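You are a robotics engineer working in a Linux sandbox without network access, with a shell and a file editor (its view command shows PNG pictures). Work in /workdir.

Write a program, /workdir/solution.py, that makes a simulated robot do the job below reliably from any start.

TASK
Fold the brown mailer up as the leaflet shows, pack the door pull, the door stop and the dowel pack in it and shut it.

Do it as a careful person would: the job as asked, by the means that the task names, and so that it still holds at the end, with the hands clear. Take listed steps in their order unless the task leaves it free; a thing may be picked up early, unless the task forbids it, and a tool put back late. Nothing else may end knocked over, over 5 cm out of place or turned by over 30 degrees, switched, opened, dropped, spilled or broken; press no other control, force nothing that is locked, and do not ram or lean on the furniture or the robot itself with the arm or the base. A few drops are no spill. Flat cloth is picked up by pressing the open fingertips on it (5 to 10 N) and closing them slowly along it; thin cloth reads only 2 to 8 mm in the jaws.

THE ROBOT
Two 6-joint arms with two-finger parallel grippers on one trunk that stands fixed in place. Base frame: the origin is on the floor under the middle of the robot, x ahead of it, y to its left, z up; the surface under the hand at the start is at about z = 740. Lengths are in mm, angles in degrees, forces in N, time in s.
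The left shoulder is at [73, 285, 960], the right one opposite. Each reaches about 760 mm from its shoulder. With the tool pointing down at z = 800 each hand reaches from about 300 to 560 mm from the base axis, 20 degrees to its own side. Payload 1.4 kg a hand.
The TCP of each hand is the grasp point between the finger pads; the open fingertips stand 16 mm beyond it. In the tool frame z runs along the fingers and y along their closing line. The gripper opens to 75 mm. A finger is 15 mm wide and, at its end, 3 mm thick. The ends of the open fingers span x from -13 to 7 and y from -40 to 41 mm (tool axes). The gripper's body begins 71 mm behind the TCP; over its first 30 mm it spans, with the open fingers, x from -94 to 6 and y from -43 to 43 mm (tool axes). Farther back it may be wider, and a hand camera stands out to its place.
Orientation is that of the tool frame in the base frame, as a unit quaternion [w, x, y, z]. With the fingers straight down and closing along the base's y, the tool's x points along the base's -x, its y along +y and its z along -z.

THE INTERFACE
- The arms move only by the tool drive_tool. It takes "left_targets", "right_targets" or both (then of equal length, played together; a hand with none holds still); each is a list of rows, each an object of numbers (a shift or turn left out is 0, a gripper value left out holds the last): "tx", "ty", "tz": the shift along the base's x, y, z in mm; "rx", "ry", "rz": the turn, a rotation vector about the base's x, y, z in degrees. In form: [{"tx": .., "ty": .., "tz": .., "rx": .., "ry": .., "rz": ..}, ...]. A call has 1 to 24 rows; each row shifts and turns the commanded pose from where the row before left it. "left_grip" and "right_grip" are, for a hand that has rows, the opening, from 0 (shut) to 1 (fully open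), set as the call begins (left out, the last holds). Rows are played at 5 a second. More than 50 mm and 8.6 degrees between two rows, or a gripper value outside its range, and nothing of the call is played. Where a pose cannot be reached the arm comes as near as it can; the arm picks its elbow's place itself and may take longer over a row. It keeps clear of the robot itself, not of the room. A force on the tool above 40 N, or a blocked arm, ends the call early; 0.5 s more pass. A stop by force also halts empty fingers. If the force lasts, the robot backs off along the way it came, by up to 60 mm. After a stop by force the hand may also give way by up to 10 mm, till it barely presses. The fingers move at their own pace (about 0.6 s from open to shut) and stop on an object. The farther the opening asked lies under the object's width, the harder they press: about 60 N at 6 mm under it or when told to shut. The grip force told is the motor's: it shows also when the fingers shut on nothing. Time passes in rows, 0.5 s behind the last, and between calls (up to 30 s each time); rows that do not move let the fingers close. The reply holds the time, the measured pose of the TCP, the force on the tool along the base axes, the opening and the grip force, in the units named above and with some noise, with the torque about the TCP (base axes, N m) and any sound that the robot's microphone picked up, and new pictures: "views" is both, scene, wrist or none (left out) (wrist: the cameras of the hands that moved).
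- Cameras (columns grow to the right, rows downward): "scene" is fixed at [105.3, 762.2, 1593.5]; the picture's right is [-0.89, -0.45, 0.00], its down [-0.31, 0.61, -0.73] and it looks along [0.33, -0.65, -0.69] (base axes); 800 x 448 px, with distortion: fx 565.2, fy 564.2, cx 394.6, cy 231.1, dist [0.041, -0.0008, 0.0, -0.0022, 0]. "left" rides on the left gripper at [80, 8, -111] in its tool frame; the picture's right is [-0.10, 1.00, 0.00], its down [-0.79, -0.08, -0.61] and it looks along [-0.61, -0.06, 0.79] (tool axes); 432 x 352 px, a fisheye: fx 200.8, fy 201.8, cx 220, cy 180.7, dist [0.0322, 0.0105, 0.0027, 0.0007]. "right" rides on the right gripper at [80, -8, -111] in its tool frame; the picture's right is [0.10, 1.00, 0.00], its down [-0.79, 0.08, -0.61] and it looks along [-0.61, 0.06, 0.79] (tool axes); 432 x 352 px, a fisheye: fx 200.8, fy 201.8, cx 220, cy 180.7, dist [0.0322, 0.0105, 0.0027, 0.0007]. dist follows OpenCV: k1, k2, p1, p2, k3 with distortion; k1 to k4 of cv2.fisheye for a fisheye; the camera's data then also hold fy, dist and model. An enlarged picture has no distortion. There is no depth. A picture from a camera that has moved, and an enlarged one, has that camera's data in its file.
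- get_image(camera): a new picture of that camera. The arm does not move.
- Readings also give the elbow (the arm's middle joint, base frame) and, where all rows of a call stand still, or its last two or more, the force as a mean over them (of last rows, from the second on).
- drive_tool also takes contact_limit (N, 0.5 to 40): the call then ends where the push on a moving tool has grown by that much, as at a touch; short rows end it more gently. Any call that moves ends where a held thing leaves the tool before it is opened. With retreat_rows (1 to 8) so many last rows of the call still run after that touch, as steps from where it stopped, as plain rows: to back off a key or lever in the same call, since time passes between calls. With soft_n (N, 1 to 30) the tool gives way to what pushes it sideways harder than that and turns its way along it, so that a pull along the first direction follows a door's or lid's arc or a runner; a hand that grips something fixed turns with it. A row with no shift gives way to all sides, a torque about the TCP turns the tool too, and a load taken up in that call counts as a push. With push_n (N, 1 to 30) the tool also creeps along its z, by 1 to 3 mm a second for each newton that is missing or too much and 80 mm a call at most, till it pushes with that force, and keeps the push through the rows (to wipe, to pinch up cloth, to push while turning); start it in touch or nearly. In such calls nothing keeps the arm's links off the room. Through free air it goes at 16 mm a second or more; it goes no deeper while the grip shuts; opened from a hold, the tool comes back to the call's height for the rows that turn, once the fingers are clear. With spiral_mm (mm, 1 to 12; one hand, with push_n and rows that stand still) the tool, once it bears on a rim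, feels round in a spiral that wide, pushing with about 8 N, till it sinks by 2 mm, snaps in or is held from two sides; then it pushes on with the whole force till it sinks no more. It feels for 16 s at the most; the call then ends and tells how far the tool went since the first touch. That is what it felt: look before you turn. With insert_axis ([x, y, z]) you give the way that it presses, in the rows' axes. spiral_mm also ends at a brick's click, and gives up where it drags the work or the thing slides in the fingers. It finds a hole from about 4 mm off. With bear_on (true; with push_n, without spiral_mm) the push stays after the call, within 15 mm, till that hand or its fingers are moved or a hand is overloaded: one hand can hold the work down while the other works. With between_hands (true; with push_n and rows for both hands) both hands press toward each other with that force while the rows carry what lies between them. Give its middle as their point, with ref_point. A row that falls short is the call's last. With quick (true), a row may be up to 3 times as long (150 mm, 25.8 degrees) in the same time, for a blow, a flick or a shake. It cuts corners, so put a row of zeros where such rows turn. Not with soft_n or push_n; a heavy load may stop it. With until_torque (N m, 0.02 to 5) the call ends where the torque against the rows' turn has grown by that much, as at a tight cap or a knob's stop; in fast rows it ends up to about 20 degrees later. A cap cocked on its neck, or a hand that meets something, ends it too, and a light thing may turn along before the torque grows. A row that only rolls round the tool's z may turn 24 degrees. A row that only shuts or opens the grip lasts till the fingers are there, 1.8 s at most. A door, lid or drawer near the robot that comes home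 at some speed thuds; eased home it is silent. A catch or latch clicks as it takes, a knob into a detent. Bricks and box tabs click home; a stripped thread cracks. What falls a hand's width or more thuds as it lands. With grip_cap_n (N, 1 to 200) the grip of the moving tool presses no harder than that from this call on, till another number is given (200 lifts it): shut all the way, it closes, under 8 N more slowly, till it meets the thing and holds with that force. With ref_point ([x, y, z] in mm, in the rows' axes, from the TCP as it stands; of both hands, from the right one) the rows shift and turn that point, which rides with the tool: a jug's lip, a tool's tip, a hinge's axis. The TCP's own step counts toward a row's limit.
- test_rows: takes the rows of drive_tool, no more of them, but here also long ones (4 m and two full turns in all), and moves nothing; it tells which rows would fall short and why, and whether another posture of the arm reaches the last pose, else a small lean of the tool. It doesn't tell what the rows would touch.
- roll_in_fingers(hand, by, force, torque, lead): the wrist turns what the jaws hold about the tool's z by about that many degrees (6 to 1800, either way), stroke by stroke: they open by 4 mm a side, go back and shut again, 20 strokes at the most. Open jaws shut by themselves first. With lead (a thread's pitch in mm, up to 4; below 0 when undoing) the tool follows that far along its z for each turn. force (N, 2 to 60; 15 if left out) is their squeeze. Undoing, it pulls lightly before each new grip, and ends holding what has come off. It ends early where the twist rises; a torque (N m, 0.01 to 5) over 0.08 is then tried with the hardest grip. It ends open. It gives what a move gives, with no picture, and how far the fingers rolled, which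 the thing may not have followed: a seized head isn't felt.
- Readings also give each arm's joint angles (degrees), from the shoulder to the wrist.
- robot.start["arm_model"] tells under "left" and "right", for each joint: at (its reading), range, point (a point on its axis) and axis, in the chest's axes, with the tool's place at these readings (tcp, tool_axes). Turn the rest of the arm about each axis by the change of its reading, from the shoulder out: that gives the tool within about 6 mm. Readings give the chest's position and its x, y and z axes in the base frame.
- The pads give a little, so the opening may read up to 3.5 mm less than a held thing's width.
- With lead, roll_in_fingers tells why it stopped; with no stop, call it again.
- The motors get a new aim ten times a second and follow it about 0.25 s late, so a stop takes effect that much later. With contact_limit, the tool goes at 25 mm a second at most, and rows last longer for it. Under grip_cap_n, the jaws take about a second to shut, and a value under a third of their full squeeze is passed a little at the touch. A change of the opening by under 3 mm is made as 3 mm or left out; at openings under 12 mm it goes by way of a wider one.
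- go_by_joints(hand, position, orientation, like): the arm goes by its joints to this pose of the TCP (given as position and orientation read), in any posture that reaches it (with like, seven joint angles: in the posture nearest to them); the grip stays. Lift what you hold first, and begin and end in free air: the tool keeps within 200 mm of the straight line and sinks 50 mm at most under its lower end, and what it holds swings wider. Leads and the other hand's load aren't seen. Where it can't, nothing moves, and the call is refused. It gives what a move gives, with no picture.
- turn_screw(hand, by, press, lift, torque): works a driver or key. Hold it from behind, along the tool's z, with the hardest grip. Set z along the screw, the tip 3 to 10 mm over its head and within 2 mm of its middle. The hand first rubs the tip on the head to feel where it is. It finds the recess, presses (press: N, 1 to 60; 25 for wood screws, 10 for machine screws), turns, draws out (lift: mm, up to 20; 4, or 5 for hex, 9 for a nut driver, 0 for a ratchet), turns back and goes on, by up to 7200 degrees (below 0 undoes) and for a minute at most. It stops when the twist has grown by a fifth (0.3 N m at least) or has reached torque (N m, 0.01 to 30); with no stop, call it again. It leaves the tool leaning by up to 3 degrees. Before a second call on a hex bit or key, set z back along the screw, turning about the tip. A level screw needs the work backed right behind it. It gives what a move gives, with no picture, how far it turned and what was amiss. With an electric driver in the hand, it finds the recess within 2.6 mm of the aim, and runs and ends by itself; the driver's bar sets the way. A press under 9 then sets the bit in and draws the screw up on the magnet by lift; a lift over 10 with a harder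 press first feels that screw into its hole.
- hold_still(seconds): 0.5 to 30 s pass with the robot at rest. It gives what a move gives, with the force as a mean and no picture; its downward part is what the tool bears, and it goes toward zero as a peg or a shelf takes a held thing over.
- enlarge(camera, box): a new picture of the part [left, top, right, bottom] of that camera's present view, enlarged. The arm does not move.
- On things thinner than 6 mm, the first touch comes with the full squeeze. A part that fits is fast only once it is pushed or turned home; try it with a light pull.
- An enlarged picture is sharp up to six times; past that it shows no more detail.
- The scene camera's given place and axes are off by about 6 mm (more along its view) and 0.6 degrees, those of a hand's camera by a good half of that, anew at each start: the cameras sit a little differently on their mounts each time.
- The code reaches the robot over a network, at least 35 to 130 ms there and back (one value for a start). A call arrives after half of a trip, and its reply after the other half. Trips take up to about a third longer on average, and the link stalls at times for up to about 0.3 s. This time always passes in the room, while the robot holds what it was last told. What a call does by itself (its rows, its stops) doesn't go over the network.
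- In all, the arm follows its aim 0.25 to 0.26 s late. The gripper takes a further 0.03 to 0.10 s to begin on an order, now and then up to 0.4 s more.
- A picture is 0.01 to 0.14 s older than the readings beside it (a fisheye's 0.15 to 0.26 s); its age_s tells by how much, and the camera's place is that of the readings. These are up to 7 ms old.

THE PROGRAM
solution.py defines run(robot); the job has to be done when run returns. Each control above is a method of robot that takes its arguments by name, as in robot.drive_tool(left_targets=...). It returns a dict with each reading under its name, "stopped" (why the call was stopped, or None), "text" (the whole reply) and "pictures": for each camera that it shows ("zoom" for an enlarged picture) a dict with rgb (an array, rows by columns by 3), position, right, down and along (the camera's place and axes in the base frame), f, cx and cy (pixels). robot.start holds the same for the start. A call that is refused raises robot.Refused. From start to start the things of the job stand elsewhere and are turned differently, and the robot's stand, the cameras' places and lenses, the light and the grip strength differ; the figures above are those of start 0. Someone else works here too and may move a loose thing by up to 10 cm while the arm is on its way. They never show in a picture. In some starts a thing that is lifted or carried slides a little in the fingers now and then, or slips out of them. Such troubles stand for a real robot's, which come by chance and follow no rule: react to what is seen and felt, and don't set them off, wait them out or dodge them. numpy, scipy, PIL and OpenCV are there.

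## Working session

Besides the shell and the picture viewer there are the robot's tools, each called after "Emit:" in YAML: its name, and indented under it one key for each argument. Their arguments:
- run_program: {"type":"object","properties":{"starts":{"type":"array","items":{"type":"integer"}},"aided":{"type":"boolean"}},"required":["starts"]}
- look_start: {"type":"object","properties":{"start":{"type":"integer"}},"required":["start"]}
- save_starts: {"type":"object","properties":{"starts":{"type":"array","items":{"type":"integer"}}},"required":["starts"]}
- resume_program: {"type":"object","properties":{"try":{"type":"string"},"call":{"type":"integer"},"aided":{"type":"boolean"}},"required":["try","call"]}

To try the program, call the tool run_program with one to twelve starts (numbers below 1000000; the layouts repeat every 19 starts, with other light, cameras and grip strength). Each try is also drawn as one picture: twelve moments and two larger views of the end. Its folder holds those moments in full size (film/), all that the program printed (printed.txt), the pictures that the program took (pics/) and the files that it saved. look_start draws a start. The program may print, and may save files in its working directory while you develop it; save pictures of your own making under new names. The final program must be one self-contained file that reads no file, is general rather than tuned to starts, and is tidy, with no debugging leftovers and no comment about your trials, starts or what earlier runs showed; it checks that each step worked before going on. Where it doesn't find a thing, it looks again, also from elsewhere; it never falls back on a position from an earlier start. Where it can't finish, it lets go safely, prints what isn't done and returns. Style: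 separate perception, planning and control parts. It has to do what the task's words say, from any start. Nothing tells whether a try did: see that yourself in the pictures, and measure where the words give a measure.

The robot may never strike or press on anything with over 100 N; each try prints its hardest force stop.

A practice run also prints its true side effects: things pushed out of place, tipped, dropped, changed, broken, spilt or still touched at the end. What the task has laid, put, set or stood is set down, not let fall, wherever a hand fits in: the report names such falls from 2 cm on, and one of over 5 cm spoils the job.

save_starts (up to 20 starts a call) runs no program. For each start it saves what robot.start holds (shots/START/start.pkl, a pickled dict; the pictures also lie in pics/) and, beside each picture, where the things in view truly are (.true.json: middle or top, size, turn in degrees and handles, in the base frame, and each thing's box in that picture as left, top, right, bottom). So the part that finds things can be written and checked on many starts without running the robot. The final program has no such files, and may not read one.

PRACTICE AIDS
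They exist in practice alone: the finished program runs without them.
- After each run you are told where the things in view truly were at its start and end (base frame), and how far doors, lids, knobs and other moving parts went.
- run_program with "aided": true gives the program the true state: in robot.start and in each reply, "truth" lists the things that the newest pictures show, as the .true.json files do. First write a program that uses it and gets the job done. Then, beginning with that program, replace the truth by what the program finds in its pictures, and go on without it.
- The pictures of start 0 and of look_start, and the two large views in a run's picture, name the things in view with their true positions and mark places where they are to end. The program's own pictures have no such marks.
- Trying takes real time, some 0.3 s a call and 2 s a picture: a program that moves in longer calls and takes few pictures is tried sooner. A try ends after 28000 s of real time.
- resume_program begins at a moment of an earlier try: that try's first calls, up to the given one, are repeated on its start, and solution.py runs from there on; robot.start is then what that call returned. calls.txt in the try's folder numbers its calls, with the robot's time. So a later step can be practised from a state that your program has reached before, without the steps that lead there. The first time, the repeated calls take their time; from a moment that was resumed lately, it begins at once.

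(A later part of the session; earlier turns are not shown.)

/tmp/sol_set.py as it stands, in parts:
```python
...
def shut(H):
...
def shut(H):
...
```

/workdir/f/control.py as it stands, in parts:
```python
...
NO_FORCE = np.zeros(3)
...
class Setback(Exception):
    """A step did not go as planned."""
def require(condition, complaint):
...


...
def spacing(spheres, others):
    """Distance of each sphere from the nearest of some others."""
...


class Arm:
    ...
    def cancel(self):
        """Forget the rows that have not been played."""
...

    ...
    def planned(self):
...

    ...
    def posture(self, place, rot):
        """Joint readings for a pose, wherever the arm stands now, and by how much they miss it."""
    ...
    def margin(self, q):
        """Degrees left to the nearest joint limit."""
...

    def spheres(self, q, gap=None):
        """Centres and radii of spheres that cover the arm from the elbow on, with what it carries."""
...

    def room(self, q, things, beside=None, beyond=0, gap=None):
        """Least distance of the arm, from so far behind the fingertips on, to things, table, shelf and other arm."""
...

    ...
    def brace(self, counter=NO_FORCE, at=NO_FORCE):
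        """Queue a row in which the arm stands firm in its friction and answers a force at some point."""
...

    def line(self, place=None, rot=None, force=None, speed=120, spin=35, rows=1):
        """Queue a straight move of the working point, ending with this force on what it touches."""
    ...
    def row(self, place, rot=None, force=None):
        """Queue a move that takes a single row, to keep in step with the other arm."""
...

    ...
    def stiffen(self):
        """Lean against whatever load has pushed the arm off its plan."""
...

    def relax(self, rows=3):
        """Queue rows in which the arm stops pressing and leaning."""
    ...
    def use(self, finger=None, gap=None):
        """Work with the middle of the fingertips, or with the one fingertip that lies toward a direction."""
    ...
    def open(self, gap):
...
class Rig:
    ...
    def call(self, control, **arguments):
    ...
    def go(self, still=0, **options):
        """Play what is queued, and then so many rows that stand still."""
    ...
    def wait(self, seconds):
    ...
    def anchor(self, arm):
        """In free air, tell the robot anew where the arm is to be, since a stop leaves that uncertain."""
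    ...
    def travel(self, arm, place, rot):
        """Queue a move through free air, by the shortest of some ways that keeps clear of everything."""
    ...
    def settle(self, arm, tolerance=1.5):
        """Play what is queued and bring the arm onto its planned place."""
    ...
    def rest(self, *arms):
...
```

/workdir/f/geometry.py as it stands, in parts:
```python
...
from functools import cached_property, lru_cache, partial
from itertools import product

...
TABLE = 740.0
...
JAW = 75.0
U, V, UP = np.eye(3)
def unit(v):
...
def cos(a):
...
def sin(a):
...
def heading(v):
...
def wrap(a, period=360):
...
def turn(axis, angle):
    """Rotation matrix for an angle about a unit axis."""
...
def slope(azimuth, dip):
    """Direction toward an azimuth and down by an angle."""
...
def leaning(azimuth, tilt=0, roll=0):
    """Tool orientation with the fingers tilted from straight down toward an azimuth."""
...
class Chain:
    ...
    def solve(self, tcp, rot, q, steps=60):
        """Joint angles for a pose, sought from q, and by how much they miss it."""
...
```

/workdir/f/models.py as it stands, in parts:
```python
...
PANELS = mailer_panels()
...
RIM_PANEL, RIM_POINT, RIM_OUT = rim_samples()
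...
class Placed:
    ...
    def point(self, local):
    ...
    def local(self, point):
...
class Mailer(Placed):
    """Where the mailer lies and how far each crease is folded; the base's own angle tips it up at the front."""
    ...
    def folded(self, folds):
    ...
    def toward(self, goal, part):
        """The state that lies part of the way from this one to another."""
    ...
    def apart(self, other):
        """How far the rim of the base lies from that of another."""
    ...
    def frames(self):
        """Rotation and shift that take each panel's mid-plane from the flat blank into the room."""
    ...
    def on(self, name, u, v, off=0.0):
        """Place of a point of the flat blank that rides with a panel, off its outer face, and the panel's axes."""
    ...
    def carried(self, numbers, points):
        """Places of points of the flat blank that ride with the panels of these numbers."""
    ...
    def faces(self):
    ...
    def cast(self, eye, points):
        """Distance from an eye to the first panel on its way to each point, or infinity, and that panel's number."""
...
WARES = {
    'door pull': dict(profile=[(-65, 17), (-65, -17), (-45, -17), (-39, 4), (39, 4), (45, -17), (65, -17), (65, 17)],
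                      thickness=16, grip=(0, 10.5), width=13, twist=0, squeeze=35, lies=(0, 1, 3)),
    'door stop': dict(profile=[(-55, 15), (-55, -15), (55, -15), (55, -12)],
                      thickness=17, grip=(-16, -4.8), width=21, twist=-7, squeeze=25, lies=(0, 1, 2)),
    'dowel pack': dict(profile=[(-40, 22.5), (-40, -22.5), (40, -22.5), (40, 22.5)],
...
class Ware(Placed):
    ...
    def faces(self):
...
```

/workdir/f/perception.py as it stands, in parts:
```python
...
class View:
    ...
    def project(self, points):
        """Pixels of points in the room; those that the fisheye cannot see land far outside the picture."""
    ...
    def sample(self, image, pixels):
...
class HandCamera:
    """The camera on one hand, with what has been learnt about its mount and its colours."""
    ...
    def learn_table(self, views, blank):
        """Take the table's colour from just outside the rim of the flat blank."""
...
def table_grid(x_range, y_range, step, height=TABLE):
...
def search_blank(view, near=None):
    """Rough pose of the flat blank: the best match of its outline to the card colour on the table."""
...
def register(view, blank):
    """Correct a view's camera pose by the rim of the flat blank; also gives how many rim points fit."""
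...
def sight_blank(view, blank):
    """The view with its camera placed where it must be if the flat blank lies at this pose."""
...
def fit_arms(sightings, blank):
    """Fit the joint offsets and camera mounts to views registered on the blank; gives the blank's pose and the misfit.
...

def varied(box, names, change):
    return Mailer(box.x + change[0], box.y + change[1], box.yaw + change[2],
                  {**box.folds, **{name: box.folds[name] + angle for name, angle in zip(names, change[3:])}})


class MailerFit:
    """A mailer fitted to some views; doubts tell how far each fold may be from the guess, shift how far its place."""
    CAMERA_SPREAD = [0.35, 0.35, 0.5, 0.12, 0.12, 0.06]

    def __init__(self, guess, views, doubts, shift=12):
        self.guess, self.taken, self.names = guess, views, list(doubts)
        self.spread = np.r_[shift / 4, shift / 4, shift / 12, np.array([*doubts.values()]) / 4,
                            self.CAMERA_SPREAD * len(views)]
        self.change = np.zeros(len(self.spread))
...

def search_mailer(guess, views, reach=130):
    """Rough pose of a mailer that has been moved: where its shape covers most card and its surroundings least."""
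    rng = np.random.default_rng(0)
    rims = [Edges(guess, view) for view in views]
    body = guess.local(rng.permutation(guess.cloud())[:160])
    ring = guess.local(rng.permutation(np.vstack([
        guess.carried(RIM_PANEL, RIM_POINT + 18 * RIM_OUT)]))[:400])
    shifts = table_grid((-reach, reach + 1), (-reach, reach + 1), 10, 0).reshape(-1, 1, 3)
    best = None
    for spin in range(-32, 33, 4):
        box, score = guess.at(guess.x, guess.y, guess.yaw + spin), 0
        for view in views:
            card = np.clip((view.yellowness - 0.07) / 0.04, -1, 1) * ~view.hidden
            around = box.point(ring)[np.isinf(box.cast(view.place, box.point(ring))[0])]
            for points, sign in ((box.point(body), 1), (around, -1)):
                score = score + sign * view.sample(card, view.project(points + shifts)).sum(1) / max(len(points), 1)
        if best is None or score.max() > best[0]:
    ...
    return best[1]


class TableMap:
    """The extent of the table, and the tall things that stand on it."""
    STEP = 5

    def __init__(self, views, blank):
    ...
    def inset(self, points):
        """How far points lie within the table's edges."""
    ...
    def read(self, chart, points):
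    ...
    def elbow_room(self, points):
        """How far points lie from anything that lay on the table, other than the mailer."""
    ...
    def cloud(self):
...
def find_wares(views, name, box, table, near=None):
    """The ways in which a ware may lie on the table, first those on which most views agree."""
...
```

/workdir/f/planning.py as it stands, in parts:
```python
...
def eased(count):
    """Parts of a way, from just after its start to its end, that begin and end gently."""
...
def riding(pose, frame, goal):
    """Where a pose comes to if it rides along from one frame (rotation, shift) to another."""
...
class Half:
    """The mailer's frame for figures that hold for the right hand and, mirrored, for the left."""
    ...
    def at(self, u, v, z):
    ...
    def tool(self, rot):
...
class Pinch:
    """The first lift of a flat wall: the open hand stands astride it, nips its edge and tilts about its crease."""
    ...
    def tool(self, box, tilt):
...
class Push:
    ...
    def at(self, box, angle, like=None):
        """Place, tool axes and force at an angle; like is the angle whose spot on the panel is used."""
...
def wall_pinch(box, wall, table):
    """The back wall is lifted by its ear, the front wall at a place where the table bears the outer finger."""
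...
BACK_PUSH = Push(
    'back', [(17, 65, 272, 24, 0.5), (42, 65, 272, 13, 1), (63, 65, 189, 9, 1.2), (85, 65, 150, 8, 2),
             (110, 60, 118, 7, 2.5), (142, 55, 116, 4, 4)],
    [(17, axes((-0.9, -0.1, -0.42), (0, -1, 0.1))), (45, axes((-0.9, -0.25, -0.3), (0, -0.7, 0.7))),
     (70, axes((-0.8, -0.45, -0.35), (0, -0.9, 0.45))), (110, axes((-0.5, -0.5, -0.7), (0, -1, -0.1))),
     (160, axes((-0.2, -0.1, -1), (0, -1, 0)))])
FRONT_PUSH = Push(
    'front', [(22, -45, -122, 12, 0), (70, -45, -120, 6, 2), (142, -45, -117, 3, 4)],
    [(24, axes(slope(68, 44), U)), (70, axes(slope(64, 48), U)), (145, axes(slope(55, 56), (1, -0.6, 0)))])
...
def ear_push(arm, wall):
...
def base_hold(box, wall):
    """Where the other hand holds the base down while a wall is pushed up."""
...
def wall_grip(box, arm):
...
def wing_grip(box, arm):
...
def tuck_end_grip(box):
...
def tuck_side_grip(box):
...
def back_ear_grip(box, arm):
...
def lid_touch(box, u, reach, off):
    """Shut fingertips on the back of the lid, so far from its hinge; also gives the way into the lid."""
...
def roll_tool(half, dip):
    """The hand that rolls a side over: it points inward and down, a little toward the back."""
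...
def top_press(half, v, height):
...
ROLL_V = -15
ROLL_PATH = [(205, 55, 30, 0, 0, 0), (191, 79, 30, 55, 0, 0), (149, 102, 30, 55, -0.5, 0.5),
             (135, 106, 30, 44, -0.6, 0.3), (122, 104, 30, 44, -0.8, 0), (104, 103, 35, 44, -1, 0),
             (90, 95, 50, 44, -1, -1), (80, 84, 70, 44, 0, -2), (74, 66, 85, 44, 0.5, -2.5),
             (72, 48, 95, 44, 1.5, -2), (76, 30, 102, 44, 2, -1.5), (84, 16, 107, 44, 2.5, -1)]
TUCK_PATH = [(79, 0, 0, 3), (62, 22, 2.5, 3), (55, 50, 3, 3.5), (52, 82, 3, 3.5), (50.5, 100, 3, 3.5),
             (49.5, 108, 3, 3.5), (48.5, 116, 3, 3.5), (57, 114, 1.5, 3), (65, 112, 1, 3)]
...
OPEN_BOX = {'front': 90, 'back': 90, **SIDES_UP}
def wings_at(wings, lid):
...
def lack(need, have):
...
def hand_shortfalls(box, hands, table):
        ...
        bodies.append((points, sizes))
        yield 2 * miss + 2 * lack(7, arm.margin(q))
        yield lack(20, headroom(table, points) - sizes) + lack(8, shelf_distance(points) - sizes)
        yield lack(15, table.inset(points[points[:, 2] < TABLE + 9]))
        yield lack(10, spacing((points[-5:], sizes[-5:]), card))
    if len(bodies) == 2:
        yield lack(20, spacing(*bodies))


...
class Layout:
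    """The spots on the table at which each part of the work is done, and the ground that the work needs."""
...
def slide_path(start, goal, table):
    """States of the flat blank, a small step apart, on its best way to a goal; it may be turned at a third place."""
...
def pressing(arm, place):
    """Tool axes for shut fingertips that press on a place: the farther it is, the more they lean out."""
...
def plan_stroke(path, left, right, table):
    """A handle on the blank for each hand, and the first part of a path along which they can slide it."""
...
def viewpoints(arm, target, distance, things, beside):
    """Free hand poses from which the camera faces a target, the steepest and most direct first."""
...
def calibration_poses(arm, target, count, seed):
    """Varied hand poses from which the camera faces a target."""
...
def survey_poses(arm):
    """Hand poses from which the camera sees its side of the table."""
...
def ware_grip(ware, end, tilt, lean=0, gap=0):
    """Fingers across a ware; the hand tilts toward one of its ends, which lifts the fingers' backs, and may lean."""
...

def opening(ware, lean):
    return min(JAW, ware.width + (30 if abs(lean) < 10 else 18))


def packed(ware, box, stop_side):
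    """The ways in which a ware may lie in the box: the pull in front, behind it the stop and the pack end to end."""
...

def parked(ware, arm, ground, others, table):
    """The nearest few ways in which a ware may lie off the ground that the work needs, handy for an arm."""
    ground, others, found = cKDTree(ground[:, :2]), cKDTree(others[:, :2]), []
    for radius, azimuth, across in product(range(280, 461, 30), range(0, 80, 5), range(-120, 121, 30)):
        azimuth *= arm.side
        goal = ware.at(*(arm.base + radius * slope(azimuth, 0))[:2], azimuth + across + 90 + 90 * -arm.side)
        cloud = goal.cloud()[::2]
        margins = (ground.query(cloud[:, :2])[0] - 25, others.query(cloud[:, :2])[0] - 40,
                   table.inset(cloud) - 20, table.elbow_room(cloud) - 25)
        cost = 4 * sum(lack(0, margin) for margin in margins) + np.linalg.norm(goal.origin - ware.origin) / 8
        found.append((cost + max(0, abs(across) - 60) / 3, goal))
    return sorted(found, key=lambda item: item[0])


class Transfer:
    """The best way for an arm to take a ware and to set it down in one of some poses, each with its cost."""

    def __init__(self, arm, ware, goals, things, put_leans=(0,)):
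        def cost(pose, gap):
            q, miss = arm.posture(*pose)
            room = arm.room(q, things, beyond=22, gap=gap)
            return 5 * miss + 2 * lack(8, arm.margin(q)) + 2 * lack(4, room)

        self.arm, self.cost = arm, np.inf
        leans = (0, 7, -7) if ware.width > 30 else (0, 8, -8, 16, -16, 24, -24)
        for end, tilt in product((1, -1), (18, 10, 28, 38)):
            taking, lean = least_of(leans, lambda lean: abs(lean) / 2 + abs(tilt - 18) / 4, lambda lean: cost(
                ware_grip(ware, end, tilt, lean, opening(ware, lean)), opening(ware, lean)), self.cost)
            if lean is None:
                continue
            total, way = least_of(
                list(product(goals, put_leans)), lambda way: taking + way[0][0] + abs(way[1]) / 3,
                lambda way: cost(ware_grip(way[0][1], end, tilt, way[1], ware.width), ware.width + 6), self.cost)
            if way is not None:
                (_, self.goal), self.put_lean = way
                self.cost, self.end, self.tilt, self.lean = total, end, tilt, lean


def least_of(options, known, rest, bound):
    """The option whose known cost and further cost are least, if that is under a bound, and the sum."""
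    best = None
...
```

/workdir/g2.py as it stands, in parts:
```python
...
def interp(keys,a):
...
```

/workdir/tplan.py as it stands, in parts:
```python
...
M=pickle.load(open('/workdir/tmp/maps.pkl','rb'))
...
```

```bash
cd /workdir; cat > tplan2.py <<'EOF'
from tplan import *
out={}
for s in map(int,sys.argv[1:]):
    T,b,W=M[s];t=time.time();P=Layout(T,L,R);t1=time.time();goal=P.spots['walls']
    dev={n:(np.array([P.spots[n].x,P.spots[n].y,P.spots[n].yaw])-nom).astype(int).tolist() for n,(nom,m) in P.stages.items()}
    path=slide_path(b,goal,T);t2=time.time();txt=[];cur=b;ground=np.vstack([P.ground]+[p.cloud()[::3] for p in path[::2]]);paths=[]
    try:
        while cur.apart(goal)>3 and len(txt)<9:
            h,p=plan_stroke(slide_path(cur,goal,T),L,R,T);txt.append(f'{len(p)}:{h[:,:2].astype(int).tolist()}');cur=p[-1];paths+=p
    except Setback as e:txt.append('FAIL')
    print('==',s,f'{t1-t:.1f} {t2-t1:.1f} {time.time()-t2:.1f}s',{k:v for k,v in dev.items() if any(v)},len(path),*txt)
    G=cKDTree(ground[:,:2]);W=dict(W);W0=dict(W)
    for n,w in W.items():
        arm=L if w.y>0 else R;d=G.query(w.cloud()[:,:2])[0].min();t=time.time();msg=''
        if d<20:
            others=np.vstack([o.cloud() for k,o in W.items() if k!=n]);things=cKDTree(np.vstack([others,b.cloud(),T.cloud()]))
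            goals=parked(w,arm,ground,others,T);X=Transfer(arm,w,goals[:60],things);W[n]=X.goal
            msg+=f'park {X.cost:.0f}({goals[0][0]:.0f}) e{X.end} t{X.tilt} l{X.lean} -> {X.goal.x:.0f},{X.goal.y:.0f},{wrap(X.goal.yaw):.0f} {time.time()-t:.1f}s |'
        box=P.spots['right side'].folded(OPEN_BOX);w=W[n];t=time.time()
        things=cKDTree(np.vstack([box.cloud(),T.cloud()]))
        X=Transfer(arm,w,[(0,g) for g in packed(w,box,None)],things,(0,6,-6,12,-12,18,-18))
        print('    ',n[5:9],f'd={d:.0f} r={np.linalg.norm(W0[n].origin-arm.base):.0f}',msg,f'pack {X.cost:.0f} e{X.end} t{X.tilt} l{X.lean} pl{X.put_lean} at',box.local(X.goal.origin)[:2],f'{time.time()-t:.1f}s')
    out[s]=(ground,W0,W,paths,P.spots)
pickle.dump(out,open(f'/workdir/tmp/plan{sys.argv[1]}.pkl','wb'))
EOF
(python3 tplan2.py 0 1 2 3 4 5 6 7 8 9 > tmp/a.txt 2>&1 &  python3 tplan2.py 10 11 12 13 14 15 16 17 18 > tmp/b.txt 2>&1; wait); cat tmp/a.txt tmp/b.txt | cut -c1-260
```

```text
== 0 16.9 0.0 0.0s {'walls': [-15, 15, -6]} 23 23:[[-212, 0], [45, 280]]
     pull d=0 r=444 park 32(32) e-1 t18 l0 -> 359,380,75 2.1s | pack 0 e-1 t18 l0 pl0 at [ -0.  -31.5] 0.5s
     stop d=51 r=387  pack 6 e-1 t18 l0 pl18 at [32.6  0.5] 0.6s
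      pac d=1 r=464 park 26(26) e1 t18 l0 -> 492,-457,100 0.5s | pack 16 e1 t18 l0 pl18 at [-47.  31.] 1.4s
== 1 17.0 0.0 0.0s {'walls': [-15, 15, -6]} 17 17:[[-60, -90], [45, 280]]
     pull d=1 r=310 park 13(13) e-1 t18 l0 -> 330,372,15 1.5s | pack 0 e-1 t18 l0 pl0 at [ -0.  -31.5] 0.6s
     stop d=2 r=418 park 30(17) e-1 t18 l0 -> 328,-455,60 1.4s | pack 6 e-1 t18 l0 pl18 at [32.6  0.5] 0.6s
      pac d=123 r=426  pack 16 e1 t18 l0 pl18 at [-47.  31.] 1.3s
== 2 16.3 0.1 0.2s {'walls': [-15, -45, -12], 'handover': [0, -15, 0], 'left back ear': [-15, -15, 12], 'right back ear': [-30, 0, 0]} 85 62:[[-60, 95], [60, -90]] 21:[[-60, -90], [45, 280]]
     pull d=1 r=402 park 14(14) e-1 t18 l0 -> 408,427,50 2.0s | pack 0 e-1 t18 l0 pl0 at [ -0.  -31.5] 0.6s
     stop d=22 r=172  pack 30 e-1 t10 l24 pl18 at [32.6  0.5] 1.2s
      pac d=0 r=511 park 23(23) e1 t18 l0 -> 458,-530,90 0.4s | pack 16 e1 t18 l0 pl18 at [-47.  31.] 1.4s
== 3 16.3 0.0 0.0s {'walls': [-15, -30, -12], 'left back ear': [-15, 0, 6]} 12 12:[[-212, 0], [45, 280]]
     pull d=3 r=239 park 49(23) e-1 t10 l24 -> 330,372,-45 1.6s | pack 0 e-1 t18 l0 pl0 at [ -0.  -31.5] 0.5s
     stop d=38 r=256  pack 6 e-1 t18 l0 pl18 at [32.6  0.5] 0.6s
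      pac d=2 r=467 park 12(12) e1 t18 l0 -> 408,-427,100 0.5s | pack 16 e1 t18 l0 pl18 at [-47.  31.] 1.4s
== 4 17.0 0.0 0.0s {'walls': [-15, 15, -6]} 21 21:[[-212, 0], [150, 0]]
     pull d=1 r=369 park 11(11) e-1 t18 l0 -> 408,427,20 1.5s | pack 0 e-1 t18 l0 pl0 at [ -0.  -31.5] 0.6s
     stop d=45 r=438  pack 8 e1 t18 l0 pl12 at [-31.   13.8] 0.5s
      pac d=27 r=546  pack 16 e1 t18 l0 pl18 at [-47.  31.] 1.4s
== 5 16.8 0.0 0.0s {'walls': [-15, 15, -6]} 17 17:[[-60, -90], [45, 280]]
     pull d=0 r=521 park 48(35) e-1 t10 l0 -> 504,419,-15 2.2s | pack 0 e-1 t18 l0 pl0 at [ -0.  -31.5] 0.5s
     stop d=3 r=416 park 31(10) e-1 t10 l0 -> 477,-494,95 2.1s | pack 8 e1 t18 l0 pl12 at [-31.   13.8] 0.5s
      pac d=128 r=452  pack 16 e-1 t18 l0 pl18 at [-47.  31.] 1.9s
== 6 16.6 0.0 0.1s {'walls': [-15, 15, -6]} 37 37:[[-212, 0], [150, 0]]
     pull d=2 r=439 park 14(12) e-1 t10 l0 -> 423,469,85 2.2s | pack 0 e-1 t18 l0 pl0 at [ -0.  -31.5] 0.5s
     stop d=1 r=266 park 7(7) e1 t18 l0 -> 336,-349,-160 0.5s | pack 8 e1 t18 l0 pl12 at [-31.   13.8] 0.5s
      pac d=0 r=604 park 43(34) e1 t38 l-7 -> 492,-457,-140 0.7s | pack 16 e1 t18 l0 pl18 at [-47.  31.] 1.4s
== 7 16.1 0.0 0.0s {'walls': [-15, 15, -6]} 17 17:[[-212, 0], [150, 0]]
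     pull d=54 r=290  pack 172 e1 t10 l0 pl-18 at [ -0.  -31.5] 0.7s
     stop d=38 r=400  pack 8 e1 t18 l0 pl12 at [-31.   13.8] 0.5s
      pac d=0 r=544 park 36(35) e1 t18 l0 -> 336,-349,-130 0.5s | pack 16 e1 t18 l0 pl18 at [-47.  31.] 1.4s
== 8 16.6 0.0 0.0s {'walls': [-15, 15, -6]} 10 10:[[-60, -90], [45, 280]]
     pull d=1 r=356 park 32(12) e1 t10 l0 -> 395,456,-35 2.4s | pack 0 e-1 t18 l0 pl0 at [ -0.  -31.5] 0.5s
     stop d=0 r=207 park 22(18) e1 t18 l-8 -> 330,-372,165 0.6s | pack 8 e1 t18 l0 pl12 at [-31.   13.8] 0.5s
      pac d=0 r=331 park 24(24) e1 t18 l0 -> 436,-437,-140 0.4s | pack 16 e1 t18 l0 pl18 at [-47.  31.] 1.4s
== 9 14.8 0.1 0.1s {'walls': [-15, 15, -6], 'left back ear': [0, 0, 6]} 79 58:[[-60, 95], [60, -90]] 19:[[-212, 0], [150, 0]]
     pull d=32 r=457  pack 172 e1 t10 l0 pl-18 at [ -0.  -31.5] 0.6s
     stop d=0 r=336 park 27(18) e-1 t10 l0 -> 359,-380,105 2.2s | pack 8 e1 t18 l0 pl12 at [-31.   13.8] 0.5s
      pac d=0 r=592 park 44(41) e1 t28 l0 -> 492,-457,100 0.7s | pack 16 e1 t18 l0 pl18 at [-47.  31.] 1.4s
== 10 23.6 0.0 0.0s {'walls': [15, -15, -12]} 27 27:[[60, -90], [-45, 280]]
     pull d=1 r=450 park 34(10) e1 t10 l0 -> 368,444,-35 2.4s | pack 0 e-1 t18 l0 pl0 at [ -0.  -31.5] 0.5s
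     stop d=0 r=479 park 18(18) e1 t18 l0 -> 464,-447,130 0.7s | pack 8 e1 t18 l0 pl12 at [-31.   13.8] 0.5s
      pac d=0 r=334 park 29(16) e-1 t18 l0 -> 359,-380,-105 1.0s | pack 16 e-1 t18 l0 pl18 at [-47.  31.] 2.4s
== 11 28.8 0.0 0.1s {'walls': [30, -15, -12]} 38 38:[[60, -90], [-45, 280]]
     pull d=0 r=506 park 26(26) e-1 t18 l0 -> 504,419,-15 1.4s | pack 0 e-1 t18 l0 pl0 at [ -0.  -31.5] 0.5s
     stop d=24 r=377  pack 8 e1 t18 l0 pl12 at [-31.   13.8] 0.6s
      pac d=99 r=663  pack 321 e-1 t28 l-7 pl18 at [-47.  31.] 1.9s
== 12 17.5 0.0 0.0s {'walls': [-15, 15, -6]} 24 24:[[-212, 0], [45, 280]]
     pull d=5 r=506 park 16(16) e-1 t18 l0 -> 504,419,-15 1.5s | pack 0 e-1 t18 l0 pl0 at [ -0.  -31.5] 0.6s
     stop d=11 r=508 park 41(32) e-1 t10 l0 -> 339,-495,85 2.4s | pack 8 e1 t18 l0 pl12 at [-31.   13.8] 0.5s
      pac d=52 r=418  pack 16 e1 t18 l0 pl18 at [-47.  31.] 2.1s
== 13 17.4 0.0 0.0s {'walls': [-15, 15, -6]} 3 3:[[60, -90], [-45, 280]]
     pull d=4 r=447 park 13(13) e-1 t18 l0 -> 423,469,85 2.1s | pack 0 e-1 t18 l0 pl0 at [ -0.  -31.5] 0.5s
     stop d=57 r=256  pack 6 e-1 t18 l0 pl18 at [32.6  0.5] 0.8s
      pac d=51 r=595  pack 35 e-1 t28 l-7 pl18 at [-47.  31.] 1.8s
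== 14 16.8 0.1 0.1s {'walls': [-15, 15, -6]} 76 54:[[-60, 95], [60, -90]] 19:[[-212, 0], [150, 0]]
     pull d=22 r=555  pack 11 e-1 t10 l8 pl0 at [ -0.  -31.5] 0.5s
     stop d=1 r=223 park 11(11) e1 t18 l0 -> 336,-349,-160 0.4s | pack 8 e1 t18 l0 pl12 at [-31.   13.8] 0.5s
      pac d=1 r=417 park 12(12) e1 t18 l0 -> 368,-444,95 0.6s | pack 16 e1 t18 l0 pl18 at [-47.  31.] 1.4s
== 15 16.9 0.1 0.1s {'walls': [-15, 15, -6]} 77 56:[[-55, 160], [60, -90]] 20:[[-212, 0], [45, 280]]
     pull d=2 r=324 park 11(11) e-1 t18 l0 -> 351,406,20 1.5s | pack 0 e-1 t18 l0 pl0 at [ -0.  -31.5] 0.6s
     stop d=4 r=414 park 11(9) e1 t10 l0 -> 395,-456,95 0.5s | pack 8 e1 t18 l0 pl12 at [-31.   13.8] 0.5s
      pac d=20 r=530  pack 16 e-1 t18 l0 pl18 at [-47.  31.] 2.0s
== 16 30.1 0.0 0.0s {'walls': [75, -30, -12]} 31 31:[[60, -90], [-55, 220]]
     pull d=0 r=485 park 45(26) e1 t18 l0 -> 395,456,-65 1.7s | pack 0 e-1 t18 l0 pl0 at [ -0.  -31.5] 0.3s
     stop d=36 r=470  pack 6 e-1 t18 l0 pl18 at [32.6  0.5] 0.8s
      pac d=35 r=595  pack 31 e1 t28 l0 pl18 at [-47.  31.] 1.1s
== 17 16.6 0.0 0.0s {'walls': [-15, 15, -6]} 24 24:[[-212, 0], [150, 0]]
     pull d=0 r=419 park 21(21) e-1 t18 l0 -> 504,419,-15 1.4s | pack 0 e-1 t18 l0 pl0 at [ -0.  -31.5] 0.5s
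     stop d=1 r=247 park 12(12) e1 t18 l0 -> 323,-396,130 0.6s | pack 8 e1 t18 l0 pl12 at [-31.   13.8] 0.5s
      pac d=20 r=598  pack 35 e1 t28 l-7 pl18 at [-47.  31.] 1.2s
== 18 22.4 0.0 0.0s {'walls': [15, -15, -12]} 30 30:[[-212, 0], [150, 0]]
     pull d=17 r=557 park 44(13) e1 t10 l8 -> 492,457,-40 2.5s | pack 0 e-1 t18 l0 pl0 at [ -0.  -31.5] 0.5s
     stop d=0 r=480 park 37(27) e-1 t10 l0 -> 365,-354,110 1.8s | pack 8 e1 t18 l0 pl12 at [-31.   13.8] 0.5s
      pac d=0 r=623 park 69(43) e-1 t38 l0 -> 450,-482,35 1.4s | pack 16 e-1 t18 l0 pl18 at [-47.  31.] 2.0s
```

```bash
cd /workdir; cat > tmp/sf.py <<'EOF'
import sys;sys.path.insert(0,'/workdir')
from tplan import *
T,b,W=M[13]
import planning
planning.choose_spot=lambda m,n,t:Mailer(*n)
P=Layout(T,L,R)
for n,(nom,m) in P.stages.items():
    for k,(box,hands) in enumerate(m(Mailer(*nom))):
        sf=np.array(list(hand_shortfalls(box,hands,T)))
        if sf.sum()>.5:print(n,k,sf,[a.posture(p,r)[0] for a,p,r,g in hands])
EOF
python3 tmp/sf.py
```

```text
walls 1 [2.7 0.  0.  0. ] [array([ 27.9,  71.7,  59. ,  82.3,  36.6, -39.1])]
walls 8 [ 0.1  0.   0.   0.   0.   0.   0.  12.2  0. ] [array([ 18.8,  34.6, 148.5, -40.2,  60.5,  72.5]), array([ 34.2,  38.7, 105.6,  21.7,  89.8, -15.8])]
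walls 9 [ 0.   0.   0.   0.   0.   0.   0.  12.2  0. ] [array([ 21.1,  26.2, 136.9, -15.7,  61.8,  73.4]), array([ 34.2,  38.7, 105.6,  21.7,  89.8, -15.8])]
walls 10 [ 0.   0.   0.   0.   0.   0.   0.  12.2  0. ] [array([ 26.1,  41.3, 104.7,  10.1,  65.1,  49.8]), array([ 34.2,  38.7, 105.6,  21.7,  89.8, -15.8])]
left side 7 [0.  0.  0.  0.  0.  0.  0.  0.  3.1] [array([ 38.3,  47.6,  87.1,  38.2, 115.1,  31.7]), array([ 33.1,  24.3, 118.2,  18.6,  72.5, -53.1])]
right side 7 [0.  0.  0.  5.7 0.  0.  0.  0.  2.3] [array([ 38.3,  47.6,  87.1,  38.2, 115.1,  31.7]), array([ 33.1,  24.4, 118.2,  18.6,  72.5, -53.1])]
```

```bash
cd /workdir/f; python3 - <<'EOF'
t=open('planning.py').read()
t=t.replace("yield 2 * miss + 2 * lack(7, arm.margin(q))\n        yield lack(20, headroom","yield 2 * miss + 2 * lack(5.5, arm.margin(q))\n        yield lack(20, headroom")
t=t.replace("yield lack(10, spacing((points[-5:], sizes[-5:]), card))","yield lack(-3, spacing((points[-5:], sizes[-5:]), card))")
t=t.replace("yield lack(20, spacing(*bodies))","yield lack(16, spacing(*bodies))")
t=t.replace('''def opening(ware, lean):''','''def ware_release(ware, end, tilt, lean):
    """The grip on a ware that is rolled about its length, so that just its lowest edge is on the floor."""
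    place, rot = ware_grip(ware, end, tilt)
    roll = turn(end * slope(ware.yaw + ware.twist, 0), lean)
    lowest = ((ware.point(ware.corners) - place) @ roll.T + place)[..., 2].min()
    return place + (ware.origin[2] - lowest) * UP, roll @ rot


def opening(ware, lean):''')
old=t[t.index("def parked("):]
t=t.replace(old,'''def parked(ware, arm, ground, others, table):
    """Ways in which a ware may lie handy for an arm and off the ground that the work needs, each with its cost."""
    ground, others, found = cKDTree(ground[:, :2]), cKDTree(others[:, :2]), []
    for radius, azimuth, askew in product(range(280, 461, 30), range(0, 80, 5), range(-90, 91, 30)):
        azimuth *= arm.side
        goal = ware.at(*(arm.base + radius * slope(azimuth, 0))[:2], azimuth + askew + 90 - 90 * arm.side)
        cloud = goal.cloud()[::2]
        off_ground = ground.query(cloud[:, :2])[0]
        cost = 4 * (lack(25, off_ground) + lack(40, others.query(cloud[:, :2])[0]) + lack(20, table.inset(cloud))
                    + lack(20, table.elbow_room(cloud)))
        cost += lack(60, off_ground) / 3 + np.linalg.norm(goal.origin - ware.origin) / 20 + (abs(askew) > 60) * 6
        found.append((cost, goal))
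    return found


def drawn_in(ware, arm, others):
    """A shift along the table that brings a far ware within easy reach without meeting anything, or None."""
    others, cloud = cKDTree(others[:, :2]), ware.cloud()[:, :2]
    for reach, swerve in product((480, 520), (0, 15, -15, 30, -30)):
        way = slope(heading(arm.base - ware.origin) + swerve, 0)
        shift = way * (np.linalg.norm(ware.origin - arm.base) - reach) / cos(1.15 * swerve)
        if shift @ way > 15 and all(others.query(cloud + f * shift[:2])[0].min() > 12 for f in (0.3, 0.6, 1)):
            return shift
    return None


def least_of(options, known, further, bound):
    """The option whose known and further costs are least, if they are under a bound, and their sum."""
    best = None
    for option in sorted(options, key=known)[:40]:
        if known(option) >= bound:
            break
        total = known(option) + further(option)
        if total < bound:
            bound, best = total, option
    return bound, best


class Transfer:
    """The best way for an arm to take a ware and to set it down in one of some poses, each given with its cost."""

    def __init__(self, arm, ware, goals, things, put_leans=(0,)):
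        def strain(pose, gap):
            q, miss = arm.posture(*pose)
            return 5 * miss + 2 * lack(8, arm.margin(q)) + 2 * lack(2, arm.room(q, things, beyond=22, gap=gap))

        self.cost = np.inf
        leans = (0, 7, -7) if ware.width > 30 else (0, 8, -8, 16, -16, 24, -24)
        for end, tilt in product((1, -1), (18, 10, 28, 38)):
            taking, lean = least_of(
                leans, lambda lean: abs(lean) / 2 + abs(tilt - 18) / 4,
                lambda lean: strain(ware_grip(ware, end, tilt, lean, opening(ware, lean)), opening(ware, lean)),
                self.cost)
            total, way = least_of(
                product(goals, put_leans), lambda way: taking + way[0][0] + abs(way[1]) / 3,
                lambda way: strain(ware_release(way[0][1], end, tilt, way[1]), ware.width + 6), self.cost)
            if way is not None:
                (known, self.goal), self.put_lean = way
                self.cost, self.end, self.tilt, self.lean = total, end, tilt, lean
                self.taking, self.putting = taking, total - taking - known
''')
open('planning.py','w').write(t)
t=open('perception.py').read()
old=t[t.index("def varied("):t.index("class MailerFit")]
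t=t.replace(old,'''def varied(box, names, change):
    """The mailer shifted, turned and with folds changed; a name may join several folds with '+'."""
    folds = dict(box.folds)
    for joined, angle in zip(names, change[3:]):
        for name in joined.split('+'):
            folds[name] += angle
    return Mailer(box.x + change[0], box.y + change[1], box.yaw + change[2], folds)


''')
old=t[t.index("def search_mailer("):t.index("class TableMap")]
t=t.replace(old,'''def search_mailer(guess, view, reach=130):
    """Rough pose of a mailer that has been moved: where its shape covers most card and its surroundings least."""
    chance = np.random.default_rng(0)
    body = guess.local(chance.permutation(guess.cloud())[:200])
    ring = guess.local(chance.permutation(guess.carried(RIM_PANEL, RIM_POINT + 18 * RIM_OUT))[:500])
    shifts = table_grid((-reach, reach + 1), (-reach, reach + 1), 10, 0).reshape(-1, 1, 3)
    card = np.clip((view.yellowness - 0.07) / 0.04, -1, 1) * ~view.hidden
    best = None
    for spin in range(-32, 33, 4):
        box = guess.at(guess.x, guess.y, guess.yaw + spin)
        around = box.point(ring)[np.isinf(box.cast(view.place, box.point(ring))[0])]
        covered, surrounded = (view.sample(card, view.project(points + shifts)).mean(1)
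                               for points in (box.point(body), around))
        score = covered - surrounded
        if best is None or score.max() > best[0]:
            best = score.max(), box.at(*(box.origin + shifts[score.argmax(), 0])[:2], box.yaw)
    return best[1]


''')
open('perception.py','w').write(t)
EOF
sed -i 's/from itertools import product/from itertools import islice, product/' geometry.py
cat > bench.py <<'EOF'
from planning import *

REACH = 730
FIRM = 40


class Bench(Rig):
    """The robot with its cameras, and what it knows of the table and the things on it."""

    def __init__(self, robot):
        super().__init__(robot)
        self.cameras = {arm: HandCamera(arm, robot.start) for arm in self.arms}
        self.box = self.table = None
        self.wares, self.locked = {}, set()
        self.views, self.doubts, self.shift = [], {}, 12
        self.rounds = 0

    def obstacles(self, but=None):
        things = [self.box, self.table, *(ware for name, ware in self.wares.items() if name != but)]
        return np.vstack([np.zeros((1, 3)), *(thing.cloud() for thing in things if thing)])

    def shoot(self, arm):
        picture = self.call('get_image', camera=arm.name)['pictures'][arm.name]
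        return self.cameras[arm].view(picture, self.other(arm))

    def shoot_from(self, arm, place, rot):
        arm.use()
        self.travel(arm, place, rot)
        self.go(still=3)
        return self.shoot(arm)

    def views_of(self, arm, target, distance, count=3):
        """Pictures of a target from one place after another."""
        other = self.other(arm)
        arm.use()
        poses = viewpoints(arm, target, distance, cKDTree(self.obstacles()), other.spheres(other.wanted))
        for pose in islice(poses, 0, 2 * count, 2):
            yield self.shoot_from(arm, *pose)

    def find_blank(self):
        """Rough pose of the flat blank, from where the hands are or else from over the table."""
        def sighting(view):
            blank = search_blank(view)
            return register(view, blank)[1], blank

        fitting, blank = max((sighting(self.shoot(arm)) for arm in self.arms), key=lambda found: found[0])
        self.rest(*self.arms)
        for arm in self.arms:
            for pose in survey_poses(arm)[:2]:
                if fitting < 100:
                    fitting, blank = sighting(self.shoot_from(arm, *pose))
            self.rest(arm)
        require(fitting >= 100, 'the mailer is not to be seen')
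        return blank

    def calibrate(self):
        """Learn where the hands and their cameras truly are, with the flat blank as the pattern."""
        blank, sightings = self.find_blank(), []
        self.rounds += 1
        for arm in self.arms:
            camera, lags, views = self.cameras[arm], [], []
            target = (blank.point((0, 50, 0)) + (400, 90 * arm.side, TABLE)) / 2
            for pose in calibration_poses(arm, target, 10, self.rounds):
                view, fitting = sight_blank(self.shoot_from(arm, *pose), blank)
                lags.append(arm.wanted - arm.q)
                if fitting > 100:
                    views.append(view)
                    sightings.append((camera, arm.q, view))
            require(len(views) >= 6, 'the mailer is not seen well enough')
            arm.bias = arm.bias + 0.7 * np.mean(lags, 0)
            camera.learn_table(views, blank)
            self.rest(arm)
        blank, misfit = fit_arms(sightings, blank)
        require(misfit < 2.5, 'the views of the mailer do not agree')
        self.box = blank

    def survey(self, arms):
        views = []
        for arm in arms:
            views += [self.shoot_from(arm, *pose) for pose in survey_poses(arm)]
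            self.rest(arm)
        return views

    def candidates(self, views, name, near=None):
        """Where a ware seems to lie within reach, off the other wares."""
        others = [ware for other, ware in self.wares.items() if other != name]
        return [ware for ware in find_wares(views, name, self.box, self.table, near)
                if np.linalg.norm(ware.origin - self.nearer(ware).base) < REACH
                and all(np.linalg.norm(ware.origin - other.origin) > 20 for other in others)]

    def nearer(self, ware):
        return self.left if ware.y > 0 else self.right

    def close_look(self, ware):
        """A ware as it is seen from close by, at or near a place, or None."""
        arm = self.nearer(ware)
        self.rest(self.other(arm))
        arm.open(JAW)
        for view in self.views_of(arm, ware.origin, 270, 2):
            for found in self.candidates([view], ware.name, ware):
                return found
        return None

    def locate(self, name):
        """Look for a ware where it last lay, and else all over the table."""
        found = self.wares.get(name) and self.close_look(self.wares[name])
        if not found:
            self.wares.pop(name, None)
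            self.rest(*self.arms)
            guesses = self.candidates(self.survey(self.arms), name)
            found = next(filter(None, map(self.close_look, guesses[:3])), None)
        require(found, f'the {name} is not to be found')
        self.wares[name] = found
        return found

    def expect(self, folds=None, doubt=0, shift=12):
        """The mailer has been touched: these folds should now be so, give or take a doubt."""
        if self.views:
            self.views, self.doubts, self.shift = [], {}, 0
        self.box = self.box.folded(folds or {})
        self.doubts.update(dict.fromkeys(folds or {}, doubt))
        self.shift = max(self.shift, shift)

    def loose(self):
        """The panels that stand off the table and can still swing."""
        return [name for name, face in zip(PANELS, self.box.faces())
                if face[:, 2].max() > TABLE + 25 and name not in self.locked | {'base'}]

    def absorb(self, view):
        """Fit the mailer to a new view, with those taken since it was touched; tells whether it was found."""
        doubts = {**dict.fromkeys(self.loose(), 7), **self.doubts}
        fit = MailerFit(self.box, [*self.views[-2:], view], doubts, self.shift)
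        if fit.quality[-1] < 0.6:
            anew = MailerFit(search_mailer(self.box, view), [view], doubts, 20)
            fit = anew if anew.quality[-1] > fit.quality[-1] + 0.1 else fit
        if fit.quality[-1] >= 0.5:
            self.box, self.views = fit.box, fit.taken
        return fit.quality[-1] >= 0.5

    def inspect(self, arm, spot=(0, 0, 30)):
        """Look at the mailer, unless it has been seen since it was touched."""
        require(self.views or any(map(self.absorb, self.views_of(arm, self.box.point(spot), 330))),
                'the mailer cannot be made out')
        return self.box

    def glance(self, arm):
        """Play what is queued and check, from where the hand then is, that the mailer is still in its place."""
        before = self.box
        self.go(still=3)
        require(self.absorb(self.shoot(arm)) and self.box.apart(before) < 25, 'the mailer is not where it was')
        return self.box

    def press_on(self, arm, place, force):
        """Queue a gentle landing on a place below, and a push on it."""
        arm.line(place + 12 * UP, speed=70)
        arm.line(place, speed=20)
        arm.line(force=-force * UP, rows=4)

    def approach(self, arm, place, rot, gap, distance=55):
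        """Queue the way to a spot so far behind a pose, along the fingers."""
        arm.use()
        arm.open(gap)
        self.travel(arm, place - distance * rot[:, 2], rot)

    def nip(self, arms, squeeze):
        """Shut the fingers on card, and make sure that it is between them."""
        for arm in arms:
            arm.open(0)
        self.go(still=5, grip_cap_n=squeeze)
        require(all(0.9 < arm.gap < 6 for arm in arms), 'the fingers missed the card')

    def release(self, arm, gap, back):
        """Let go of a panel and draw the fingers off it."""
        arm.relax(2)
        self.go()
        arm.open(gap)
        self.go(still=2)
        arm.shift(back=back)

    def lead(self, grips, goal, rows, ease=True):
        """Queue the moves of hands that grip panels, and so take the mailer to another state."""
        start, poses = self.box, {arm: arm.planned() for arm in grips}
        for part in eased(rows) if ease else np.arange(1, rows + 1) / rows:
            state = start.toward(goal, part)
            for arm, panel in grips.items():
                arm.row(*riding(poses[arm], start.frames[panel], state.frames[panel]), NO_FORCE)
        self.box = goal
        self.expect()

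    def back_away(self, arm):
        """Let go of any card, and leave by the way that is most free."""
        self.release(arm, arm.gap + 20 if 0.9 < arm.gap < 30 else arm.gap, 0)
        arm.use()
        things, (place, rot) = cKDTree(self.obstacles()), arm.planned()

        def freedom(shift):
            found = [arm.solve(place + part * shift, rot, arm.wanted) for part in (0.3, 0.6, 1)]
            return sum(min(arm.room(q, things), 30) - 3 * miss for q, miss in found)

        if arm.adrift or arm.room(arm.wanted, things) < 20:
            ways = [up * UP - back * rot[:, 2] for up, back in ((0, 70), (50, 50), (80, 0), (15, 15))]
            arm.shift(max(ways, key=freedom), speed=70)
        self.go()
        if arm.adrift:
            self.anchor(arm)
EOF
cat > job.py <<'EOF'
from bench import *

TRIES = 4


class Job(Bench):
    """The steps of the job; each looks at how things stand, does what is missing and checks the outcome."""

    def __init__(self, robot):
        super().__init__(robot)
        self.layout = self.holder = self.stop_side = None
        self.packed = set()

    def steps(self):
        """What is to be done, how, and the panels that are worked on."""
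        left, right = self.arms
        steps = [('find the mailer', self.calibrate, []), ('look over the table', self.look_round, [])]
        steps += [(f'move the {name} out of the way', partial(self.clear_away, name), []) for name in WARES]
        steps += [('slide the mailer into reach', self.slide_blank, []),
                  ('lift the front wall', partial(self.lift_wall, 'front'), ['front']),
                  ('lift the back wall', partial(self.lift_wall, 'back'), ['base+back']),
                  ('fold the back wall up', self.fold_back_wall, ['back', 'base+back']),
                  ('fold the front wall up', self.fold_front_wall, ['front'])]
        steps += [(f'fold the {arm.name} {wall} ear in', partial(self.fold_ear, arm, wall), [f'{arm.name} {wall} ear'])
                  for arm in (right, left) for wall in ('back', 'front')]
        for arm in (left, right):
            panels = [f'{arm.name} {panel}' for panel in ('outer', 'top', 'inner')]
            steps += [(f'roll the {arm.name} side wall over', partial(self.roll_side, arm), panels),
                      (f'click the {arm.name} tabs home', partial(self.click_side, arm), [])]
        steps += [(f'pack the {name}', partial(self.pack, name), []) for name in WARES]
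        return steps + [('shut the lid', self.close_box, ['lid', 'tuck', 'left wing', 'right wing'])]

    def attempt(self, step, panels):
        """Try a step a few times; gives what went wrong in the end, or None."""
        for _ in range(TRIES):
            try:
                return step()
            except Setback as setback:
                trouble = str(setback)
                self.recover(panels)
        return trouble

    def recover(self, panels):
        """Free both hands and forget what was believed about the mailer's looser parts."""
        for arm in self.arms:
            arm.cancel()
        arms = sorted(self.arms, key=lambda arm: arm is self.holder)
        self.holder = None
        for move, arm in product((self.back_away, self.rest), arms):
            try:
                move(arm)
            except Setback:
                arm.cancel()
        if self.box:
            self.expect(shift=25)
            self.doubts.update({**dict.fromkeys(self.loose(), 25), **dict.fromkeys(panels, 90)})

    def look_round(self):
        views = self.survey(self.arms)
        self.table = TableMap(views, self.box)
        for name in WARES:
            self.wares.update((name, ware) for ware in self.candidates(views, name)[:1])
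        for name in WARES.keys() - self.wares.keys():
            self.locate(name)
        self.layout = Layout(self.table, *self.arms)

    def ground(self):
        """The ground that the work still needs."""
        if self.locked:
            return self.box.cloud()
        path = slide_path(self.box, self.layout.spots['walls'], self.table)
        return np.vstack([self.layout.ground, *(box.cloud()[::3] for box in path[::2])])

    def in_the_way(self, ware):
        return cKDTree(self.ground()[:, :2]).query(ware.cloud()[:, :2])[0].min() < 18

    def clear_away(self, name):
        if name not in self.wares or self.in_the_way(self.wares[name]):
            ware = self.within_reach(name)
            if self.in_the_way(ware):
                self.park(ware)

    def within_reach(self, name):
        """Find a ware, and draw it nearer with a fingertip if it lies too far off to be gripped well."""
        ware = self.locate(name)
        arm, others = self.nearer(ware), self.obstacles(but=name)
        far = np.linalg.norm(ware.origin - arm.base) > 520
        shift = far and Transfer(arm, ware, [(0, ware)], cKDTree(others)).taking > 8 and drawn_in(ware, arm, others)
        if not isinstance(shift, np.ndarray):
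            return ware
        place = ware.point(ware.grip + (ware.height + 4) * UP)
        arm.open(15)
        self.travel(arm, place + 40 * UP, leaning(heading(place - arm.base), 40))
        self.press_on(arm, place, 4)
        arm.line(place + shift, force=2.2 * unit(shift) - 4 * UP, speed=60)
        self.go(still=1)
        arm.relax(2)
        arm.shift(60 * UP)
        self.go()
        self.wares[name] = ware.at(*(ware.origin + shift)[:2], ware.yaw)
        return self.locate(name)

    def park(self, ware):
        arm, others = self.nearer(ware), self.obstacles(but=ware.name)
        goals = parked(ware, arm, self.ground(), others, self.table)
        self.transfer(arm, ware, Transfer(arm, ware, goals, cKDTree(others)))

    def pack(self, name):
        self.let_go_of_wall()
        self.inspect(self.right)
        for _ in range(2):
            ware = self.within_reach(name)
            arm, goals = self.nearer(ware), [(0, goal) for goal in packed(ware, self.box, self.stop_side)]
            way = Transfer(arm, ware, goals, cKDTree(self.obstacles(but=name)), (0, 6, -6, 12, -12, 17, -17, 22, -22))
            if way.cost < 45:
                break
            self.park(ware)
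        self.transfer(arm, ware, way)
        del self.wares[name]
        if name == 'door stop':
            self.stop_side = np.sign(self.box.local(way.goal.origin)[0])

    def transfer(self, arm, ware, way):
        """Take a ware, see how it sits in the fingers and set it down."""
        require(way.cost < 150, f'the {ware.name} cannot be reached')
        gap = opening(ware, way.lean)
        place, rot = ware_grip(ware, way.end, way.tilt, way.lean, gap)
        arm.open(gap)
        self.travel(arm, place + 50 * UP, rot)
        self.go(still=3)
        seen = self.candidates([self.shoot(arm)], ware.name, ware)
        if seen:
            self.wares[ware.name] = seen[0]
        require(not seen or np.linalg.norm(seen[0].origin - ware.origin) < 14, f'the {ware.name} has been moved')
        arm.line(place + 20 * UP, speed=60)
        self.settle(arm)
        arm.line(place, speed=30)
        self.go(still=1)
        arm.open(0)
        self.go(still=8, grip_cap_n=ware.squeeze)
        self.check_hold(arm, ware)
        held = ware.at(ware.x, ware.y, ware.yaw, TABLE + 50)
        arm.line(place + 15 * UP, speed=40)
        arm.line(*ware_grip(held, way.end, way.tilt), speed=70)
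        self.go(still=2)
        self.check_hold(arm, ware)
        self.wares.pop(ware.name)
        arm.cargo = np.c_[(held.cloud()[::3] - 8 * UP - arm.chain.pose(arm.wanted)[0]) @ arm.planned()[1],
                          np.full(len(held.cloud()[::3]), 8)]
        try:
            self.set_down(arm, way)
        except Setback:
            self.wares[ware.name] = ware
            raise
        finally:
            arm.cargo = np.zeros((0, 4))

    def check_hold(self, arm, ware):
        require(abs(arm.gap - ware.width) < 0.25 * ware.width + 4, f'the {ware.name} is not in the fingers')

    def set_down(self, arm, way):
        ware = way.goal
        place, rot = ware_release(ware, way.end, way.tilt, way.put_lean)
        height = 45 if ware.origin[2] == TABLE else 100
        above = height * (UP + 0.25 * sin(way.put_lean) * np.cross(way.end * ware.rot[:, 0], UP))
        self.travel(arm, place + above, rot)
        self.settle(arm)
        self.check_hold(arm, ware)
        arm.line(place + 22 * UP, speed=70)
        arm.line(place - UP, speed=25)
        arm.line(force=-2 * UP, rows=2)
        self.go(still=1)
        self.check_hold(arm, ware)
        self.wares[ware.name] = ware
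        arm.relax(2)
        arm.open(arm.gap + 8)
        self.go(still=4)
        arm.line(place + 25 * UP - 25 * sin(way.put_lean) * np.cross(UP, way.end * ware.rot[:, 0]), speed=50)
        arm.line(place + 1.15 * above, speed=90)
        self.go()

    def slide_blank(self):
        """Slide the flat blank, stroke by stroke, with the fingertips of both hands pressed on it."""
        goal = self.layout.spots['walls']
        self.expect()
        for _ in range(8):
            self.rest(self.left)
            box = self.inspect(self.right)
            if np.linalg.norm(box.origin - goal.origin) < 20 and abs(wrap(box.yaw - goal.yaw)) < 6:
                return
            handles, path = plan_stroke(slide_path(box, goal, self.table), *self.arms, self.table)
            for arm, handle in list(zip(self.arms, handles))[::-1]:
                arm.open(0)
                self.travel(arm, box.point(handle) + 70 * UP, pressing(arm, box.point(handle)))
                self.go(grip_cap_n=FIRM)
            self.glance(self.right)
            for arm, handle in zip(self.arms, handles):
                self.press_on(arm, box.point(handle), 9)
            self.go()
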